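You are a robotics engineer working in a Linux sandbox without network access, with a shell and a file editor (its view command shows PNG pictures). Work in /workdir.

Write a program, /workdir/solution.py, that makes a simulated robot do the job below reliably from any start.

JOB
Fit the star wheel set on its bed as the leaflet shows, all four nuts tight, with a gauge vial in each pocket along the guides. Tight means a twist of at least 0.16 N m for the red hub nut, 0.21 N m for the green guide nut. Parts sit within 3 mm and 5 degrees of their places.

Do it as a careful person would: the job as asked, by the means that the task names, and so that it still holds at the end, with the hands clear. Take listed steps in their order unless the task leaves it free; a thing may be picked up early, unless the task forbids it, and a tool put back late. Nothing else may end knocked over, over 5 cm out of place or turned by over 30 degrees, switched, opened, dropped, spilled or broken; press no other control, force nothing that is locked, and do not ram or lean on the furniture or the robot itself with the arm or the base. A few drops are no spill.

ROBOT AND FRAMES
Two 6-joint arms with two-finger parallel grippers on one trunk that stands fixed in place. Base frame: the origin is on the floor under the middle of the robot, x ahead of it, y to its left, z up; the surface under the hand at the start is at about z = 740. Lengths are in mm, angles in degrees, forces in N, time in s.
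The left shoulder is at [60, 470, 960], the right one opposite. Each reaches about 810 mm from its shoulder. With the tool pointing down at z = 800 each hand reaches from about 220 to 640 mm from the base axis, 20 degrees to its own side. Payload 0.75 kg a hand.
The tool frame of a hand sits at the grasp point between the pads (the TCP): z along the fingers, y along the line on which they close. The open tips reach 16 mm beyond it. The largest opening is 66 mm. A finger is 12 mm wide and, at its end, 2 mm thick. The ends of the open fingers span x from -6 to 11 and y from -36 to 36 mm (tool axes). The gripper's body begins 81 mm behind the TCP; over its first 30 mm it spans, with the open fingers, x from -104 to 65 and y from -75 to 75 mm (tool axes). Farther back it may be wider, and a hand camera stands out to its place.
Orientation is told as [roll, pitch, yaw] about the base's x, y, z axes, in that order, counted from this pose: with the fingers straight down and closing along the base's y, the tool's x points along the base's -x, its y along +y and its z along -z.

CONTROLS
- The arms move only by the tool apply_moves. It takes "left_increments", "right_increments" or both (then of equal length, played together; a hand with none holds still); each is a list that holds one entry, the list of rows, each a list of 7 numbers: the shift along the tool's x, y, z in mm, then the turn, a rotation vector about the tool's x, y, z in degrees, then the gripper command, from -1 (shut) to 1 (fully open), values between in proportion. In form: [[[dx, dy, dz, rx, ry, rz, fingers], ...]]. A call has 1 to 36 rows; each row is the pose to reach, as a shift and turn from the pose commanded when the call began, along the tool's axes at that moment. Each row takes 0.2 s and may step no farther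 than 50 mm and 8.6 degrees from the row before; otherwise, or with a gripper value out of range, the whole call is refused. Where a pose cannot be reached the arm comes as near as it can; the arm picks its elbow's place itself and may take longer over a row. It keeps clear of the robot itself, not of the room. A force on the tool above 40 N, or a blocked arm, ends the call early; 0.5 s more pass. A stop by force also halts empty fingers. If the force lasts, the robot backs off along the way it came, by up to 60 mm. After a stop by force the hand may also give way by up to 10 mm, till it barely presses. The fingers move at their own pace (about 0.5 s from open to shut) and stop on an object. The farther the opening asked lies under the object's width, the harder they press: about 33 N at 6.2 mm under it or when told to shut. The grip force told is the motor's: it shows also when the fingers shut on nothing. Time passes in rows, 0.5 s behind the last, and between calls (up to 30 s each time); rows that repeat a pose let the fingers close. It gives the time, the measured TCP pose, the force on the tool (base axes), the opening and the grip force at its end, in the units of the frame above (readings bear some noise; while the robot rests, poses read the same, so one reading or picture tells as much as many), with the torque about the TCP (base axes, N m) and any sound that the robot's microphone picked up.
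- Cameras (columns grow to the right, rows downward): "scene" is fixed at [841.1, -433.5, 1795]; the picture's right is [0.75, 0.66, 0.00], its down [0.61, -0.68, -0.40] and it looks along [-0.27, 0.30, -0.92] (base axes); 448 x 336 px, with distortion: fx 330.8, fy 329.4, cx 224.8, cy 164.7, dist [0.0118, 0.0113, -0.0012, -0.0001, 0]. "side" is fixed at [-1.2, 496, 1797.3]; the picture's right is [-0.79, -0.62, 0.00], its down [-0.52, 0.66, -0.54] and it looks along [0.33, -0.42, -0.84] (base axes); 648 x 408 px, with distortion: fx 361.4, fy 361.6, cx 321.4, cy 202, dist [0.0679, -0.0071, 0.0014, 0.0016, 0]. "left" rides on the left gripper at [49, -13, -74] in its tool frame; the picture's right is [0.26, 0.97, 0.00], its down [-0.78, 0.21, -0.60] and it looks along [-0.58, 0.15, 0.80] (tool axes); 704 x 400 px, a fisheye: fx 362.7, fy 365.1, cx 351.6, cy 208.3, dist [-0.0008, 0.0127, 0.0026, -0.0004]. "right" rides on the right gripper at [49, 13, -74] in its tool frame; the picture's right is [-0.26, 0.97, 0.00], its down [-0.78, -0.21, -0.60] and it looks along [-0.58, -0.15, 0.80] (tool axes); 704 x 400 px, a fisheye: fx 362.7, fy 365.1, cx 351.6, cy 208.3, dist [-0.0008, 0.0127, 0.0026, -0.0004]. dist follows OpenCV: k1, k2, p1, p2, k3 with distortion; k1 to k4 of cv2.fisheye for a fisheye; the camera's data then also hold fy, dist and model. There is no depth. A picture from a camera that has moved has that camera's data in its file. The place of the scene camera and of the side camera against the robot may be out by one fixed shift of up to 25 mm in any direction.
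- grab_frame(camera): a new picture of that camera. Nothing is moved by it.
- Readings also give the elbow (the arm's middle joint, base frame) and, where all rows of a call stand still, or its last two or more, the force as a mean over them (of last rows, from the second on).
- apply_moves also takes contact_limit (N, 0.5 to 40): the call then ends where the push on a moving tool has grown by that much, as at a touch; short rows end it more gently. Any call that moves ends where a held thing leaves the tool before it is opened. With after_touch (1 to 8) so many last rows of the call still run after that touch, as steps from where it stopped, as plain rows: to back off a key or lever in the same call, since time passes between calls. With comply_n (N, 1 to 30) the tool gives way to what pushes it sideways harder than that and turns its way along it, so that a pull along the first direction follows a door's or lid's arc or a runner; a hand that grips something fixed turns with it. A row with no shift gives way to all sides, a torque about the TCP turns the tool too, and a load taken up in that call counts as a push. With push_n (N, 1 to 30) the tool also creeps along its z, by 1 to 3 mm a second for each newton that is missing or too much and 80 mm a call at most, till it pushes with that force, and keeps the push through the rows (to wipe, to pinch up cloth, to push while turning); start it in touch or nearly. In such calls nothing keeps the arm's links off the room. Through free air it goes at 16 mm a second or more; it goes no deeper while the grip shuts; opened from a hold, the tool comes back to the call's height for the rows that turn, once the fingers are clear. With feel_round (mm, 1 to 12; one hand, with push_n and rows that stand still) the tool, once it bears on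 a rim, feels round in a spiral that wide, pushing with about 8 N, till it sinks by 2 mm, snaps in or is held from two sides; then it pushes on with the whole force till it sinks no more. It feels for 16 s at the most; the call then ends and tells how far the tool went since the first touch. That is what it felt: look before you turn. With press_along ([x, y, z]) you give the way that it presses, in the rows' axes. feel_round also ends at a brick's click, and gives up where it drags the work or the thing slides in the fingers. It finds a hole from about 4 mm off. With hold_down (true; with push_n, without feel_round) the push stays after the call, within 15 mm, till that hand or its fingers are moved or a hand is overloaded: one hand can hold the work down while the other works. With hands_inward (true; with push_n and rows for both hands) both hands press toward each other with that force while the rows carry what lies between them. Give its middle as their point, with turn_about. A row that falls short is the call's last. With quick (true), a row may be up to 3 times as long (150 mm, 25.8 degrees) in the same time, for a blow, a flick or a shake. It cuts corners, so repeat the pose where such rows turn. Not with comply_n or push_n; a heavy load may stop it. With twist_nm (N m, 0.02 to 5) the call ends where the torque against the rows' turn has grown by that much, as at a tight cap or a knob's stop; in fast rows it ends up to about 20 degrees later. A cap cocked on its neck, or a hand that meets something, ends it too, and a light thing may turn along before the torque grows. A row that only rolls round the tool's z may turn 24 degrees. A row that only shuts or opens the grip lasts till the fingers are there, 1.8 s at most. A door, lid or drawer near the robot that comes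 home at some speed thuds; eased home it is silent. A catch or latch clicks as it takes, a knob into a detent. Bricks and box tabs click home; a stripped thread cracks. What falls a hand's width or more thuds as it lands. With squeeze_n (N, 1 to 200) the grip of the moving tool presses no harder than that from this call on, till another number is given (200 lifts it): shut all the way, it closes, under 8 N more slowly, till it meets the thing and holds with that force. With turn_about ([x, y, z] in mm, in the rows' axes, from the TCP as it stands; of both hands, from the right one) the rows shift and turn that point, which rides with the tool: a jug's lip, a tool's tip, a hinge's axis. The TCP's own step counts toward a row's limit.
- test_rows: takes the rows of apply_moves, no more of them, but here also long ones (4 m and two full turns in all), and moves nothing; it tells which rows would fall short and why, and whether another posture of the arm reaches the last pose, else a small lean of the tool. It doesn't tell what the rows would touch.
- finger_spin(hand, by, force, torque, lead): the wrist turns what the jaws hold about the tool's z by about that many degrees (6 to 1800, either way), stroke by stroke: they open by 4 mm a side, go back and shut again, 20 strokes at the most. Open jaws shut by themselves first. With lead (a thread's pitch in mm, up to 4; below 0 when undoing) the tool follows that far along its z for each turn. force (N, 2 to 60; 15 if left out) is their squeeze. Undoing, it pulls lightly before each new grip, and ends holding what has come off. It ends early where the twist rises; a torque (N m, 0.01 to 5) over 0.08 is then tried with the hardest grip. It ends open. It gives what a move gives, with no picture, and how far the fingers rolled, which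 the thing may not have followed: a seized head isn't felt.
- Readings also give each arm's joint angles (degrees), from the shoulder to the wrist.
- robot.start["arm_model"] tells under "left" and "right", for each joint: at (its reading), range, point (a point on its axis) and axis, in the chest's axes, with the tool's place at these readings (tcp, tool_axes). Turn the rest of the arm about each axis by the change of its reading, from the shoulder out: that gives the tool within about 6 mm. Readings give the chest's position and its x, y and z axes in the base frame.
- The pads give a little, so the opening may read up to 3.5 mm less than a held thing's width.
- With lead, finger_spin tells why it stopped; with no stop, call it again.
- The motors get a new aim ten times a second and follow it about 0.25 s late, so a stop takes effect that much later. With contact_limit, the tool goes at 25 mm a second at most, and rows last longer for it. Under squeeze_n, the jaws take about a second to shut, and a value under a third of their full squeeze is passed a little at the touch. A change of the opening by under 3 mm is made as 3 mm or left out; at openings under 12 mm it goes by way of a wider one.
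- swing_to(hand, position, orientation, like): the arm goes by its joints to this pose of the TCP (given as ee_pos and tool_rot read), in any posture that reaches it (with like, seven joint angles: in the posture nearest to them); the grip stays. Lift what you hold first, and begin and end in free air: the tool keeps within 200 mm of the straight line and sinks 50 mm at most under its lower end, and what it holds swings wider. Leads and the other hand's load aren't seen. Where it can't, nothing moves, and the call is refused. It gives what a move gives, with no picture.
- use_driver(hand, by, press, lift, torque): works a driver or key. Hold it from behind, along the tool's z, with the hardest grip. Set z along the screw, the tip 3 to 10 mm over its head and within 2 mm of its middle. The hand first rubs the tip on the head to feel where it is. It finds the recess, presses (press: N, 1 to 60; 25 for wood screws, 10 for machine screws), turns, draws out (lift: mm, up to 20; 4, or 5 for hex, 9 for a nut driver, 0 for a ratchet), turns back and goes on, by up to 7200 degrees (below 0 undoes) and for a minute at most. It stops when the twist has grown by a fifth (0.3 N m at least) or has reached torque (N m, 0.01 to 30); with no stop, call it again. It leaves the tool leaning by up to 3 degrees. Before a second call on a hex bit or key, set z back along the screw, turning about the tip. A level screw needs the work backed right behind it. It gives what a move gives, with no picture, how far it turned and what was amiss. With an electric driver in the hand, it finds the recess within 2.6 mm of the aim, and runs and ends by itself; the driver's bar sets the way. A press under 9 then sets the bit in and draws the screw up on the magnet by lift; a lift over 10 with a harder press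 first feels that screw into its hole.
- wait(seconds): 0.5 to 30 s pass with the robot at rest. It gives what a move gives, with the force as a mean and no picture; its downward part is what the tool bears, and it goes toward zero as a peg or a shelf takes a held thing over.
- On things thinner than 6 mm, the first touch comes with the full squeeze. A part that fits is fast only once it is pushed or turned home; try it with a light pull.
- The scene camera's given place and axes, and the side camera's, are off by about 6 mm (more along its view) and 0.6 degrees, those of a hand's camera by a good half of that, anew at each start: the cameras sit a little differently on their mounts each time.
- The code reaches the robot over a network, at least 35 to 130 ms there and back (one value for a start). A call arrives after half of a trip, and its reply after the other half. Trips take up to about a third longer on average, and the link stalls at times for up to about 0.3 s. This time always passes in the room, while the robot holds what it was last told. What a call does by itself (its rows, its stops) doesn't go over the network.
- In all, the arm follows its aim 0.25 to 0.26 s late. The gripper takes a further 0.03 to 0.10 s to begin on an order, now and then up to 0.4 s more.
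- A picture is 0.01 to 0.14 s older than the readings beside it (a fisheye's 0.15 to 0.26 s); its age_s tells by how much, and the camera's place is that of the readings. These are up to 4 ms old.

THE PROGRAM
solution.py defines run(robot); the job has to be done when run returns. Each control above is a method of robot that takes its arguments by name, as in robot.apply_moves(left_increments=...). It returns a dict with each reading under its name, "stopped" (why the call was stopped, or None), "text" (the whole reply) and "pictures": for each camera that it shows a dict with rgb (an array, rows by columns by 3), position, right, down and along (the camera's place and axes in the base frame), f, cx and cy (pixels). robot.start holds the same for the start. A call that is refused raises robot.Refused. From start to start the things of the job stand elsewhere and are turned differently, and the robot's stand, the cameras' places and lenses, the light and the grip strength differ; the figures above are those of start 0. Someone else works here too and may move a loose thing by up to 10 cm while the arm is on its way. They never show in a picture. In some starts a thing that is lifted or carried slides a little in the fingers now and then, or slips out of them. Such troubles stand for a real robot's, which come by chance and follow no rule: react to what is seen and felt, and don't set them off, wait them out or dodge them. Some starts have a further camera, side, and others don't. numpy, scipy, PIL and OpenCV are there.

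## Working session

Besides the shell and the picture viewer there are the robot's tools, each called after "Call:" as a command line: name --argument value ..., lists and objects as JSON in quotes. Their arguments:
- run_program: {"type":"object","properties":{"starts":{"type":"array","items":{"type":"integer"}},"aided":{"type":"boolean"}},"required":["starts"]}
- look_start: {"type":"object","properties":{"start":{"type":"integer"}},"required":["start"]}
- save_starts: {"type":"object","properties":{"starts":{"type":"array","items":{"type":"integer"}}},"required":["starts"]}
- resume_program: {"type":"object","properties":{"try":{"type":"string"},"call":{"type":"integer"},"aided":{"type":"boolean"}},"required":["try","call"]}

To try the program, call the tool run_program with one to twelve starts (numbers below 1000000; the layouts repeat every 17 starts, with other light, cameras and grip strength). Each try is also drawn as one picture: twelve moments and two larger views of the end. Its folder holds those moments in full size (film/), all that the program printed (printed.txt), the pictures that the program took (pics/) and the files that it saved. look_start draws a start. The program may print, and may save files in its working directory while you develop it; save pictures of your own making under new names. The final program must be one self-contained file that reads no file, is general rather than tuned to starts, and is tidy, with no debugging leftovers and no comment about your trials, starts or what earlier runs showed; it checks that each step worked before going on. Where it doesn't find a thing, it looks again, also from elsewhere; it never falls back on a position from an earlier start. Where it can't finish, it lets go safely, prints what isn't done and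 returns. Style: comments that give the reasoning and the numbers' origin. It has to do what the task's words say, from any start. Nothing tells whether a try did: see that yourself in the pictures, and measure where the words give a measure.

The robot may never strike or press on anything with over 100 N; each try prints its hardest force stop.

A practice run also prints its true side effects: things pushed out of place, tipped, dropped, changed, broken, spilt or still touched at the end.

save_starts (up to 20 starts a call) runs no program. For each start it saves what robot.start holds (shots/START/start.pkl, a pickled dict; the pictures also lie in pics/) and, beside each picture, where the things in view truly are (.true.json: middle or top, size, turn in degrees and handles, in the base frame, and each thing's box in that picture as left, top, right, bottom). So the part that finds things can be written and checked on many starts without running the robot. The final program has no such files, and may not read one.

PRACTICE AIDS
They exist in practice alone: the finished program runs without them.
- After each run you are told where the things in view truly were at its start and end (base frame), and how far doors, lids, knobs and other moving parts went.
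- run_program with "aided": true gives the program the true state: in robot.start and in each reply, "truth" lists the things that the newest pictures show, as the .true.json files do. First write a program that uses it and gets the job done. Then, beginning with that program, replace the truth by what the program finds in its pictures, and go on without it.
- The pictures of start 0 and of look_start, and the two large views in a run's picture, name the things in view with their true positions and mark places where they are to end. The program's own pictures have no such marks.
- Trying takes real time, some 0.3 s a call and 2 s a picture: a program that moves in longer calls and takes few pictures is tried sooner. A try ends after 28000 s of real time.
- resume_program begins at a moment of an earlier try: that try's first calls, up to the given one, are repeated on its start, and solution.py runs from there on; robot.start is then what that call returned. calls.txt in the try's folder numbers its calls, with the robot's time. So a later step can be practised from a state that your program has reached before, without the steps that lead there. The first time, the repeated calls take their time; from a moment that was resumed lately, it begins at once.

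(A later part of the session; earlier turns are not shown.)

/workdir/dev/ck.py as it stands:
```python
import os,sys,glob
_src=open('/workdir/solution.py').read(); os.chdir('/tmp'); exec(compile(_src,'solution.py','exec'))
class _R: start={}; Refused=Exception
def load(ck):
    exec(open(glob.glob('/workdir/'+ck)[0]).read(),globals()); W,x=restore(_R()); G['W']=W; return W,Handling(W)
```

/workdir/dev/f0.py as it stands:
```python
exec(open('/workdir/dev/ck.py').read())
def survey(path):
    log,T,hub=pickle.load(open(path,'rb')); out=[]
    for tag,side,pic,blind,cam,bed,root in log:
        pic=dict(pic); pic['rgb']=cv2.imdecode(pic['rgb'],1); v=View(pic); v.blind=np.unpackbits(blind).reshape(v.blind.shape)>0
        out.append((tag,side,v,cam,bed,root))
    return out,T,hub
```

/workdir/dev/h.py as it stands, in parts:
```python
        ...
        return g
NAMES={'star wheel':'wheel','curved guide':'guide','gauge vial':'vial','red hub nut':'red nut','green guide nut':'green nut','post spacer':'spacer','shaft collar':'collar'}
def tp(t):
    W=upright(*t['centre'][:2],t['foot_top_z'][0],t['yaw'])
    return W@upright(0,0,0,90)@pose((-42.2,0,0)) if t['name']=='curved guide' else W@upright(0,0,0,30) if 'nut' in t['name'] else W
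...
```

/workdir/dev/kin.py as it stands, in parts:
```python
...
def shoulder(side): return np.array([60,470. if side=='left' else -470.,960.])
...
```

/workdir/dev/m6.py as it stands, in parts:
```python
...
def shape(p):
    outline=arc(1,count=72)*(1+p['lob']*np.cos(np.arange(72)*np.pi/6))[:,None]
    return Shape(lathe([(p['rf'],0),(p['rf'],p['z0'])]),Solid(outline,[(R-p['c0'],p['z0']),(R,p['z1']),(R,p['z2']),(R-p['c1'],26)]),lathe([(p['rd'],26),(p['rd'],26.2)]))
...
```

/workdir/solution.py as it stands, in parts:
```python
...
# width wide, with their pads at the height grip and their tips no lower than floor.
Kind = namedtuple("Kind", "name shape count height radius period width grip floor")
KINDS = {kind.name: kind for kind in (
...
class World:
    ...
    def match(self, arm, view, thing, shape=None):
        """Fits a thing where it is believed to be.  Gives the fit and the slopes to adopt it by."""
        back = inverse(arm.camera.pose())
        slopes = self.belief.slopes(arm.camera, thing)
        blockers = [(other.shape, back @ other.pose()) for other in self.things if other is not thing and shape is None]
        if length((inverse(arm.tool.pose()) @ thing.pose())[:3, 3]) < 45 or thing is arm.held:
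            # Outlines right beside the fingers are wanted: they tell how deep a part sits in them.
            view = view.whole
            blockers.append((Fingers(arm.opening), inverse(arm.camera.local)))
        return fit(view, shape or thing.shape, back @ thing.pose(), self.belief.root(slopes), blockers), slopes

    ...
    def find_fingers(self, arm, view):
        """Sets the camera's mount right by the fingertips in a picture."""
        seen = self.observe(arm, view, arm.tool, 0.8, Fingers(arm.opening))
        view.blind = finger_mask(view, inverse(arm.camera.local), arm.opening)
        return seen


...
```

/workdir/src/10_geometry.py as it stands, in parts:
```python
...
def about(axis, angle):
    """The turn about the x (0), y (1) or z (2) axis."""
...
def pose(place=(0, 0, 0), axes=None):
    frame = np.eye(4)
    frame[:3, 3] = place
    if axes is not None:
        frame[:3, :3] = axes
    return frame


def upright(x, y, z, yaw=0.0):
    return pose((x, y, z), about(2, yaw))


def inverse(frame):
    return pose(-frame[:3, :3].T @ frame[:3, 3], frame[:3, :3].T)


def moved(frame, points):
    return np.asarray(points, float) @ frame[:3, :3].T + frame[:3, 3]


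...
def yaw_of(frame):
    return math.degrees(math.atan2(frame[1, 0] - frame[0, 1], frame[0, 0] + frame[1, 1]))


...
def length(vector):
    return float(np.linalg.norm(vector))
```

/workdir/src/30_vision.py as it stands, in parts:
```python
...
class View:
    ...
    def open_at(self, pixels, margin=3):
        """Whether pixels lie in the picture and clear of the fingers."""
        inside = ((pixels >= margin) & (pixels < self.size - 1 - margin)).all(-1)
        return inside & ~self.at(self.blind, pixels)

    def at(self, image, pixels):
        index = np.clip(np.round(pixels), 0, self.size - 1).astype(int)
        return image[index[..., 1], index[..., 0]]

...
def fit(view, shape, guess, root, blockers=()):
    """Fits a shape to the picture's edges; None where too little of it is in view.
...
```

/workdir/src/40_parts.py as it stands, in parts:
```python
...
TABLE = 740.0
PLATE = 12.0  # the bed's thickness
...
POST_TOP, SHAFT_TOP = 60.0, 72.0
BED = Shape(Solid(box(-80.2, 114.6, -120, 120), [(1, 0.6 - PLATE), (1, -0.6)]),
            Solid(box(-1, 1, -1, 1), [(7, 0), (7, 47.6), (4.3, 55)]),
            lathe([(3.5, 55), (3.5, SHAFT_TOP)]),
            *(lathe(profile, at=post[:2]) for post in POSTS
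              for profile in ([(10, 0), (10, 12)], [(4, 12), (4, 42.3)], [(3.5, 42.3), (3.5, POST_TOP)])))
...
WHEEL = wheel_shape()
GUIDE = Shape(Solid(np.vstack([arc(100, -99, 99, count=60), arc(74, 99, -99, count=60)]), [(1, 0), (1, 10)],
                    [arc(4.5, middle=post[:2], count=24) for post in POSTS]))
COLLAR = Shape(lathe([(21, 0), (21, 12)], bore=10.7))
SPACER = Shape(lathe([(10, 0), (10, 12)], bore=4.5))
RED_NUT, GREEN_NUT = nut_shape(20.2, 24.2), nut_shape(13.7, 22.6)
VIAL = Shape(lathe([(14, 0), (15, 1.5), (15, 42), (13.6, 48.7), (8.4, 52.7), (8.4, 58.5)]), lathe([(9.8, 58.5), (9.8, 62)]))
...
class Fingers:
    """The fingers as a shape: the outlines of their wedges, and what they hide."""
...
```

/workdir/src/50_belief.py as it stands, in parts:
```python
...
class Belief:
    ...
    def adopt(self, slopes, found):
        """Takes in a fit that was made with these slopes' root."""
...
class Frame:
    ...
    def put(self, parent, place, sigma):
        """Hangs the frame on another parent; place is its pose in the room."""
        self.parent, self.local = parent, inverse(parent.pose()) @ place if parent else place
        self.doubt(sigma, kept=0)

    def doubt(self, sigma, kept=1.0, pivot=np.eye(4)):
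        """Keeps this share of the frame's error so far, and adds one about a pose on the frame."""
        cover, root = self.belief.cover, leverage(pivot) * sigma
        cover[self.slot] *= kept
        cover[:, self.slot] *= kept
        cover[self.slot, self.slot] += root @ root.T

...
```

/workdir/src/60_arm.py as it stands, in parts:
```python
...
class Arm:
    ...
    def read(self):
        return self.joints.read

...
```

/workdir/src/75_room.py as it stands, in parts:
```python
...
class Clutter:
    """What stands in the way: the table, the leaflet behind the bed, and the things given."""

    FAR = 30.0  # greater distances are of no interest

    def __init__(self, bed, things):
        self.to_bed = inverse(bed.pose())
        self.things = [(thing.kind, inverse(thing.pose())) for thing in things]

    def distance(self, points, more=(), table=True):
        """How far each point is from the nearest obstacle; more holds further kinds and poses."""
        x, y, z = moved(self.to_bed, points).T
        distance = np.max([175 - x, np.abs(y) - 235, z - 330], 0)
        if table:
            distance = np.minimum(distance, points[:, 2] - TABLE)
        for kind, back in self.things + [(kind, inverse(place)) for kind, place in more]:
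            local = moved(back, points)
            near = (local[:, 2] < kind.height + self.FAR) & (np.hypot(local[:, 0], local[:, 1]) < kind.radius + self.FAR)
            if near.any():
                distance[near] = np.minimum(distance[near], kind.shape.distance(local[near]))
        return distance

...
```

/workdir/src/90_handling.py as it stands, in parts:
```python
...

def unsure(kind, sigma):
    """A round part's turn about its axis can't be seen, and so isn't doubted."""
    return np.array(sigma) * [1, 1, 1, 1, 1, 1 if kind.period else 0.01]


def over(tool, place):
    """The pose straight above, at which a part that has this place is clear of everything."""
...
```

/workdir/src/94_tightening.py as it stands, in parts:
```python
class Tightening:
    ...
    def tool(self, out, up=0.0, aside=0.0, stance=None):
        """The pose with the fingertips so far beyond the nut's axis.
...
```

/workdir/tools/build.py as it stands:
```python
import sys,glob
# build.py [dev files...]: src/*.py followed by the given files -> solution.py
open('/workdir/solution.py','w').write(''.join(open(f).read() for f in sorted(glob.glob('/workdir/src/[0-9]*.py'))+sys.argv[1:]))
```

```bash
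cd /workdir && cat > src/70_world.py <<'E'


# ---------------------------------------------------------------------------------------------
# The things on the table, and keeping track of them.
# ---------------------------------------------------------------------------------------------

# period: the turn after which a part looks the same (0: round).  The fingers take it where it is
# width wide, with their pads at the height grip and their tips no lower than floor.
Kind = namedtuple("Kind", "name shape count height radius period width grip floor")
KINDS = {kind.name: kind for kind in (
    Kind("bed", BED, 1, SHAFT_TOP, 166, 360, 0, 0, 0),
    Kind("guide", GUIDE, 2, 10, 100, 360, 26, 0, 1.8),
    Kind("wheel", WHEEL, 2, 22, 64, 90, 44, 0, 12.3),
    Kind("vial", VIAL, 4, 62, 15, 0, 19.6, 58, 52.5),
    Kind("red nut", RED_NUT, 1, 26, 21.5, 60, 37, 18, 0),
    Kind("green nut", GREEN_NUT, 3, 26, 14.7, 60, 25, 20, 0),
    Kind("spacer", SPACER, 3, 12, 10, 0, 20, 10.5, 2.3),
    Kind("collar", COLLAR, 1, 12, 21, 0, 42, 0, 2.3))}


def unsure(kind, sigma):
    """A round part's turn about its axis can't be seen, and so isn't doubted."""
    return np.array(sigma) * [1, 1, 1, 1, 1, 1 if kind.period else 0.01]


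class Thing(Frame):
    def __init__(self, belief, kind):
        super().__init__(belief, None, pose(), np.zeros(6))
        self.kind, self.shape = kind, kind.shape
        self.seat = None  # until it is fitted


class World:
    def __init__(self, robot):
        self.robot, self.belief = robot, Belief()
        self.arms = [Arm(robot, self.belief, side) for side in ("left", "right")]
        self.things = []  # those whose place is known
        self.missing = [Thing(self.belief, kind) for kind in KINDS.values() for _ in range(kind.count)]
        self.bed = self.missing[0]
        self.area = None  # the outline of where the set was found: there is table for sure

    def enter(self, thing, parent, place, sigma):
        thing.put(parent, place, unsure(thing.kind, sigma))
        if thing in self.missing:
            self.missing.remove(thing)
            self.things.append(thing)

    def lose(self, thing):
        thing.seat = None
        if thing in self.things:
            self.things.remove(thing)
            self.missing.append(thing)

    def stack(self):
        return [self.bed] + [thing for thing in self.things if thing.seat]

    def loose(self):
        return [thing for thing in self.things if thing.parent is None and thing is not self.bed]

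    def clutter(self, but=None):
        return Clutter([thing for thing in self.things if thing is not but])

    def mark_area(self):
        points = np.vstack([moved(thing.pose(), thing.shape.edges[:, :3]) for thing in self.things])
        self.area = cv2.convexHull(points[:, :2].astype(np.float32))

    def on_table(self, points):
        return all(cv2.pointPolygonTest(self.area, point, False) >= 0 for point in points[:, :2].tolist())

    def spots(self, spacing):
        (x0, y0), (x1, y1) = self.area[:, 0].min(0), self.area[:, 0].max(0)
        return [(x, y) for x in np.arange(x0 + 20, x1, spacing) for y in np.arange(y0 + 20, y1, spacing)]

    def match(self, arm, view, thing, shape=None):
        """Fits a thing where it is believed to be.  Gives the fit and the slopes to adopt it by."""
        back = inverse(arm.camera.pose())
        slopes = self.belief.slopes(arm.camera, thing)
        blockers = [(other.shape, back @ other.pose()) for other in self.things if other is not thing and shape is None]
        if length((inverse(arm.tool.pose()) @ thing.pose())[:3, 3]) < 45 or thing is arm.held:
            # Outlines right beside the fingers are wanted: they tell how deep a part sits in them.
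            view = view.whole
            blockers.append((Fingers(arm.opening), inverse(arm.camera.local)))
        return fit(view, shape or thing.shape, back @ thing.pose(), self.belief.root(slopes), blockers), slopes

    def observe(self, arm, view, thing, least=0.5, changes=(np.eye(4),), shape=None):
        """Corrects the belief by what a picture shows of a thing, which may have undergone one of some changes.

        Gives the share of its contour that lies on edges: 0 if under least, None if it is out of view.
        """
        start, best, share = thing.local, None, None
        for change in changes:
            thing.local = start @ change
            found, slopes = self.match(arm, view, thing, shape)
            if found:
                share = share or 0.0
                # 22 is what six standard normal numbers' squares exceed once in a thousand times.
                if found.support.mean() > max(least, share) and found.state @ found.state < 22:
                    best, share = (thing.local, slopes, found), found.support.mean()
        thing.local = best[0] if best else start
        if best:
            self.belief.adopt(*best[1:])
        return share

    def observe_turned(self, arm, view, thing, least=0.5):
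        """Tries the turns that are easily mistaken: a nut's lobes and a wheel's square hole show little."""
        yaws = {60: (0, 20, -20), 90: (0, 45)}.get(thing.kind.period, (0,))
        thing.doubt((0, 0, 0, 0, 0, 8 * (thing.kind.period == 60)))
        return self.observe(arm, view, thing, least, [upright(0, 0, 0, yaw) for yaw in yaws])

    def find_fingers(self, arm, view):
        """Sets the camera's mount right by the fingertips in a picture."""
        return self.observe(arm, view, arm.tool, 0.8, shape=Fingers(arm.opening))
E
cat > src/91_survey.py <<'E'


# ---------------------------------------------------------------------------------------------
# Finding the things.  The fixed cameras show a spacer 6 pixels wide and are often behind an arm,
# so the hands' cameras are used.
# ---------------------------------------------------------------------------------------------

class Overhead:
    """A picture laid flat on the table, where each kind's footprint can be searched for."""

    CELL, REACH = 2.0, 480.0
    # A kind's range of hues, or whether it is lighter (1) or darker (-1) than the grey table;
    # and the heights at which it shows that over its whole footprint.
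    LOOKS = {"bed": (1, (-1,)), "wheel": (1, (9,)), "collar": (-1, (1, 11)), "guide": ((195, 245), (1, 9)),
             "vial": ((14, 39), (3, 42)), "red nut": ((-20, 12), (11, 22)), "green nut": ((100, 165), (11, 22)),
             "spacer": ((41, 75), (1, 11))}

    def __init__(self, view, camera):
        self.view, self.camera = view, camera
        line = np.arange(-400, 400, self.CELL)
        self.cells = np.stack(np.meshgrid(line, line), -1) + camera[:2, 3]
        pixels, seen = self.plane(TABLE)
        # Dividing by the table's colour takes out the camera's cast and the light's.
        balanced = view.smooth / np.median(view.at(view.smooth, pixels[seen]), 0)
        self.hue, self.saturation, self.value = cv2.split(cv2.cvtColor(balanced, cv2.COLOR_RGB2HSV))

    def plane(self, z):
        """The pixel of each cell at this height, and whether the picture shows it."""
        points = moved(inverse(self.camera), np.dstack([self.cells, np.full(self.cells.shape[:2], z)]))
        pixels = self.view.pixels(points).astype(np.float32)
        return pixels, self.view.open_at(pixels) & (np.linalg.norm(points, axis=-1) < self.REACH) & (points[..., 2] > 0)

    def paint(self, kind):
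        """How much each pixel looks like a kind."""
        colour = self.LOOKS[kind.name][0]
        if colour in (1, -1):
            return colour * np.log(self.value + 0.05)
        return ((self.saturation > 0.35) & ((self.hue - colour[0]) % 360 < colour[1] - colour[0])).astype(np.float32)

    def places(self, kind, z):
        """Where things of a kind seem to stand on the level z, the likeliest first."""
        heights = self.LOOKS[kind.name][1]
        planes, paint = [self.plane(z + height) for height in heights], self.paint(kind)
        flat = np.min([cv2.remap(paint, pixels, None, cv2.INTER_LINEAR) for pixels, _ in planes], 0)
        seen = cv2.erode(np.all([seen for _, seen in planes], 0).astype(np.uint8), np.ones((5, 5)))
        # Only the slopes' directions count, so that a faint whole outline beats a strong piece of one.
        slopes = np.gradient(cv2.GaussianBlur(flat, (0, 0), 1)) * seen
        slopes /= np.hypot(*slopes) + 0.015
        half = math.ceil(kind.radius / self.CELL) + 4
        line = np.arange(-half, half + 1) * self.CELL
        grid = np.stack(np.meshgrid(line, line, heights[-1]), -1)[:, :, 0]
        # Turned by half a step, the rim moves by one cell and a half.
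        yaws = np.arange(0, kind.period or 1, math.degrees(3 * self.CELL / kind.radius))
        scores = []
        for yaw in yaws:
            inside = np.clip(0.5 - kind.shape.distance(grid @ about(2, yaw)) / (2 * self.CELL), 0, 1)
            wanted = np.array(np.gradient(inside))
            scores.append(sum(cv2.filter2D(slope, -1, kernel) for slope, kernel in zip(slopes, wanted)) / np.hypot(*wanted).sum())
        best, turns = np.max(scores, 0), np.argmax(scores, 0)
        peaks = np.argwhere((best > 0.3) & (best == cv2.dilate(best, np.ones((11, 11)))))
        return [upright(*self.cells[i, j], z, yaws[turns[i, j]]) for i, j in sorted(peaks, key=lambda at: -best[tuple(at)])]


class Survey:
    # Each round's lines of sight: their azimuths toward the left arm's side, and the distances
    # along them from the shoulder.  Later rounds look between the earlier ones.
    ROUNDS = (((-48, (620, 490)), (-66, (500, 390)), (-42, (330,)), (-12, (310, 440, 570))),
              ((-30, (660, 540, 410, 290)), (-58, (300, 440, 570)), (2, (600, 470, 340))))

    def __init__(self, handling):
        self.handling, self.world = handling, handling.world

    def spot(self, arm, view, kinds, sigma=6.0):
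        """Enters the missing things of these kinds that a picture shows."""
        world, overhead = self.world, Overhead(view, arm.camera.pose())
        for kind in kinds:
            wanted = [thing for thing in world.missing if thing.kind is kind]
            tries = len(wanted) + 3
            for place in overhead.places(kind, TABLE + PLATE * (kind.name == "bed")) if wanted else []:
                taken = world.clutter().distance(moved(place, kind.shape.edges[::9, :3]), table=False) < 0
                if wanted and tries and taken.mean() < 0.1:
                    tries -= 1
                    world.enter(wanted[0], None, place, (sigma, sigma, 0.4, 0.05, 0.05, sigma / 2))
                    if world.observe_turned(arm, view, wanted[0], 0.6):
                        wanted.pop(0)
                    else:
                        world.lose(wanted[0])
E
python - <<'E'
def sub(f,a,b,n=1):
    s=open(f).read(); assert s.count(a)>=1,(f,a); open(f,'w').write(s.replace(a,b) if n==0 else s.replace(a,b,n))
sub('src/75_room.py','''    """What stands in the way: the table, the leaflet behind the bed, and the things given."""
''','''    """What stands in the way: the table, the things given, and the leaflet behind the bed."""
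''')
sub('src/75_room.py','''    def __init__(self, bed, things):
        self.to_bed = inverse(bed.pose())
''','''    def __init__(self, things):
''')
sub('src/75_room.py','''        x, y, z = moved(self.to_bed, points).T
        distance = np.max([175 - x, np.abs(y) - 235, z - 330], 0)
        if table:
            distance = np.minimum(distance, points[:, 2] - TABLE)
''','''        distance = points[:, 2] - TABLE if table else np.full(len(points), self.FAR)
''')
sub('src/75_room.py','''            near = (local''','''            if kind.name == "bed":
                distance = np.minimum(distance, np.max([175 - local[:, 0], np.abs(local[:, 1]) - 235, local[:, 2] - 330], 0))
            near = (local''')
sub('src/90_handling.py','''def unsure(kind, sigma):
    """A round part's turn about its axis can't be seen, and so isn't doubted."""
    return np.array(sigma) * [1, 1, 1, 1, 1, 1 if kind.period else 0.01]


''','')
E
cat > dev/f2.py <<'E'
exec(open('/workdir/dev/f0.py').read())
import time
paths=sorted(glob.glob('/workdir/runs/037_*/survey.pkl'))
for path in paths:
    views,T,hub=survey(path); line=[]; t0=time.time(); good=collections.defaultdict(list) if 0 else {}; bad={}
    for tag,side,v,cam,bed,root in views:
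        O=Overhead(v,cam); back=inverse(cam)
        for k in KINDS.values():
            if (k.name=='bed')!=(tag=='bed'): continue
            tr=[bed] if k.name=='bed' else [tp(t) for t in T if NAMES[t['name']]==k.name]
            for n,P in enumerate(O.places(k,TABLE+PLATE*(k.name=='bed'))[:6]):
                if k.name!='bed':
                    l=moved(inverse(bed),P[:3,3])
                    if l[0]>-80 and abs(l[1])<120 or l[0]>175 and abs(l[1])<235: continue
                s=20 if k.name=='bed' else 6
                f=fit(v,k.shape,back@P,np.diag(unsure(k,(s,s,2,.3,.3,s/2)))); sup=f.support.mean() if f else 0; Q=cam@f.pose if f else P
                d=[length(Q[:2,3]-R[:2,3]) for R in tr]; j=int(np.argmin(d))
                if k.name=='bed': line.append(f'{n}:{sup:.2f}/{d[j]:.0f}/{yaw_of(Q):.0f}'); continue
                if d[j]<12: good.setdefault((k.name,j),[]).append(sup)
                else: bad.setdefault(k.name,[]).append(round(sup,2))
        if tag=='bed': line.append('|')
    print(path[-22:-11],'%.0fs'%(time.time()-t0),' '.join(line))
    print('   ',len(good),' '.join(f'{k[0][:2]}{len(v)}:{max(v):.2f}' for k,v in sorted(good.items())))
    print('    bad',{k:(len(v),float(max(v))) for k,v in bad.items()})
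E
python tools/build.py dev/h.py; sed -i 's/G\[.W.\]=W; //' dev/ck.py; python dev/f2.py
```

```text
37_start100 62s 0:0.73/9/0 1:0.39/31/-180 2:0.28/9/-90 3:0.73/9/0 4:0.39/31/-180 5:0.73/9/0 | 0:0.34/29/177 1:0.62/7/-2 2:0.25/44/87 3:0.34/29/177 4:0.34/29/177 5:0.62/7/-2 |
    16 co3:0.88 gr4:0.87 gr6:0.84 gr4:0.83 gu6:0.92 gu3:0.91 re3:0.90 sp3:0.85 sp4:0.88 sp3:0.89 vi4:0.89 vi6:0.78 vi6:0.79 vi6:0.78 wh4:0.83 wh3:0.75
    bad {'collar': (65, 0.42)}
037_start12 57s 0:0.30/28/-178 1:0.68/15/1 2:0.25/63/91 3:0.26/14/-91 4:0.24/42/-89 5:0.68/15/1 | 0:0.37/36/-178 1:0.57/16/2 2:0.31/68/92 3:0.58/16/2 4:0.57/16/2 5:0.32/41/-177 |
    16 co2:0.88 gr4:0.89 gr6:0.84 gr3:0.89 gu5:0.91 gu3:0.91 re3:0.92 sp5:0.87 sp4:0.91 sp2:0.91 vi2:0.82 vi4:0.79 vi6:0.83 vi7:0.82 wh3:0.77 wh3:0.78
    bad {'collar': (57, 0.42), 'guide': (1, 0.17), 'vial': (1, 0.38)}
/037_start2 58s 0:0.36/33/-175 1:0.55/12/5 2:0.64/13/5 3:0.37/33/-175 4:0.36/32/-175 5:0.49/12/5 | 0:0.67/4/3 1:0.39/41/-177 2:0.33/58/93 3:0.30/5/94 |
    16 co2:0.89 gr2:0.84 gr7:0.86 gr4:0.82 gu6:0.92 gu3:0.90 re6:0.92 sp5:0.87 sp5:0.87 sp3:0.91 vi5:0.80 vi5:0.82 vi4:0.85 vi4:0.83 wh3:0.69 wh3:0.80
    bad {'collar': (63, 0.42), 'spacer': (1, 0.29)}
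/037_start5 58s 0:0.70/11/3 1:0.50/11/-177 2:0.42/5/94 3:0.38/14/-87 4:0.21/137/94 | 0:0.66/6/-1 1:0.38/30/179 2:0.36/277/-2 3:0.29/38/89 4:0.36/276/-2 5:0.21/52/90 |
    16 co4:0.87 gr6:0.86 gr2:0.84 gr6:0.85 gu5:0.90 gu5:0.91 re6:0.94 sp4:0.88 sp4:0.90 sp3:0.84 vi8:0.81 vi3:0.77 vi5:0.82 vi3:0.83 wh6:0.78 wh4:0.79
    bad {'collar': (64, 0.38)}
/037_start8 55s 0:0.39/34/-180 1:0.66/11/0 2:0.22/29/-89 3:0.39/34/-180 4:0.39/34/-180 5:0.66/11/0 | 0:0.56/12/-1 1:0.34/36/179 2:0.29/48/89 3:0.56/12/-1 4:0.56/12/-1 5:0.34/36/179 |
    16 co6:0.85 gr2:0.76 gr5:0.83 gr3:0.81 gu5:0.88 gu5:0.90 re2:0.94 sp2:0.84 sp3:0.87 sp2:0.85 vi5:0.78 vi4:0.80 vi7:0.82 vi5:0.81 wh3:0.79 wh3:0.83
    bad {'collar': (54, 0.37), 'spacer': (1, 0.34)}
/037_start9 56s 0:0.68/10/3 1:0.35/44/-177 2:0.30/61/-87 3:0.68/10/3 4:0.29/30/-87 5:0.29/44/-177 | 0:0.37/42/-180 1:0.61/15/0 2:0.31/72/90 3:0.61/15/0 4:0.61/15/0 5:0.37/42/-179 |
    16 co6:0.85 gr7:0.80 gr4:0.83 gr4:0.80 gu5:0.92 gu3:0.91 re5:0.90 sp5:0.89 sp4:0.84 sp3:0.84 vi3:0.79 vi5:0.77 vi6:0.80 vi4:0.81 wh3:0.74 wh3:0.75
    bad {'collar': (61, 0.44), 'vial': (1, 0.77)}
```

```bash
cd /workdir && cat > dev/f3.py <<'E'
exec(open('/workdir/dev/f0.py').read())
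views,T,hub=survey('/workdir/runs/037_start9/survey.pkl'); k=KINDS['vial']
for tag,side,v,cam,bed,root in views:
    if tag=='bed': continue
    O=Overhead(v,cam); back=inverse(cam); tr=[tp(t) for t in T if NAMES[t['name']]==k.name]
    for P in O.places(k,TABLE)[:6]:
        f=fit(v,k.shape,back@P,np.diag(unsure(k,(6,6,2,.3,.3,3))))
        if f:
            Q=cam@f.pose; d=[length(Q[:2,3]-R[:2,3]) for R in tr]; j=int(np.argmin(d))
            if d[j]>7: print(side,P[:3,3],Q[:3,3],tr[j][:3,3],f.support.mean(),len(f.support),length(cam[:3,3]-Q[:3,3]))
E
python dev/f3.py
```

```text
right [312.14 264.74 740.  ] [312.39 263.25 738.81] [318. 255. 740.] 0.7828459405418545 120 426.480022448456
right [306.14 286.74 740.  ] [311.69 265.68 736.93] [318. 255. 740.] 0.7658796861766762 119 429.61576472382467
right [466.94   5.09 740.  ] [467.2    4.66 739.13] [467.  -3. 740.] 0.7765941469238672 112 415.6120227652774
```

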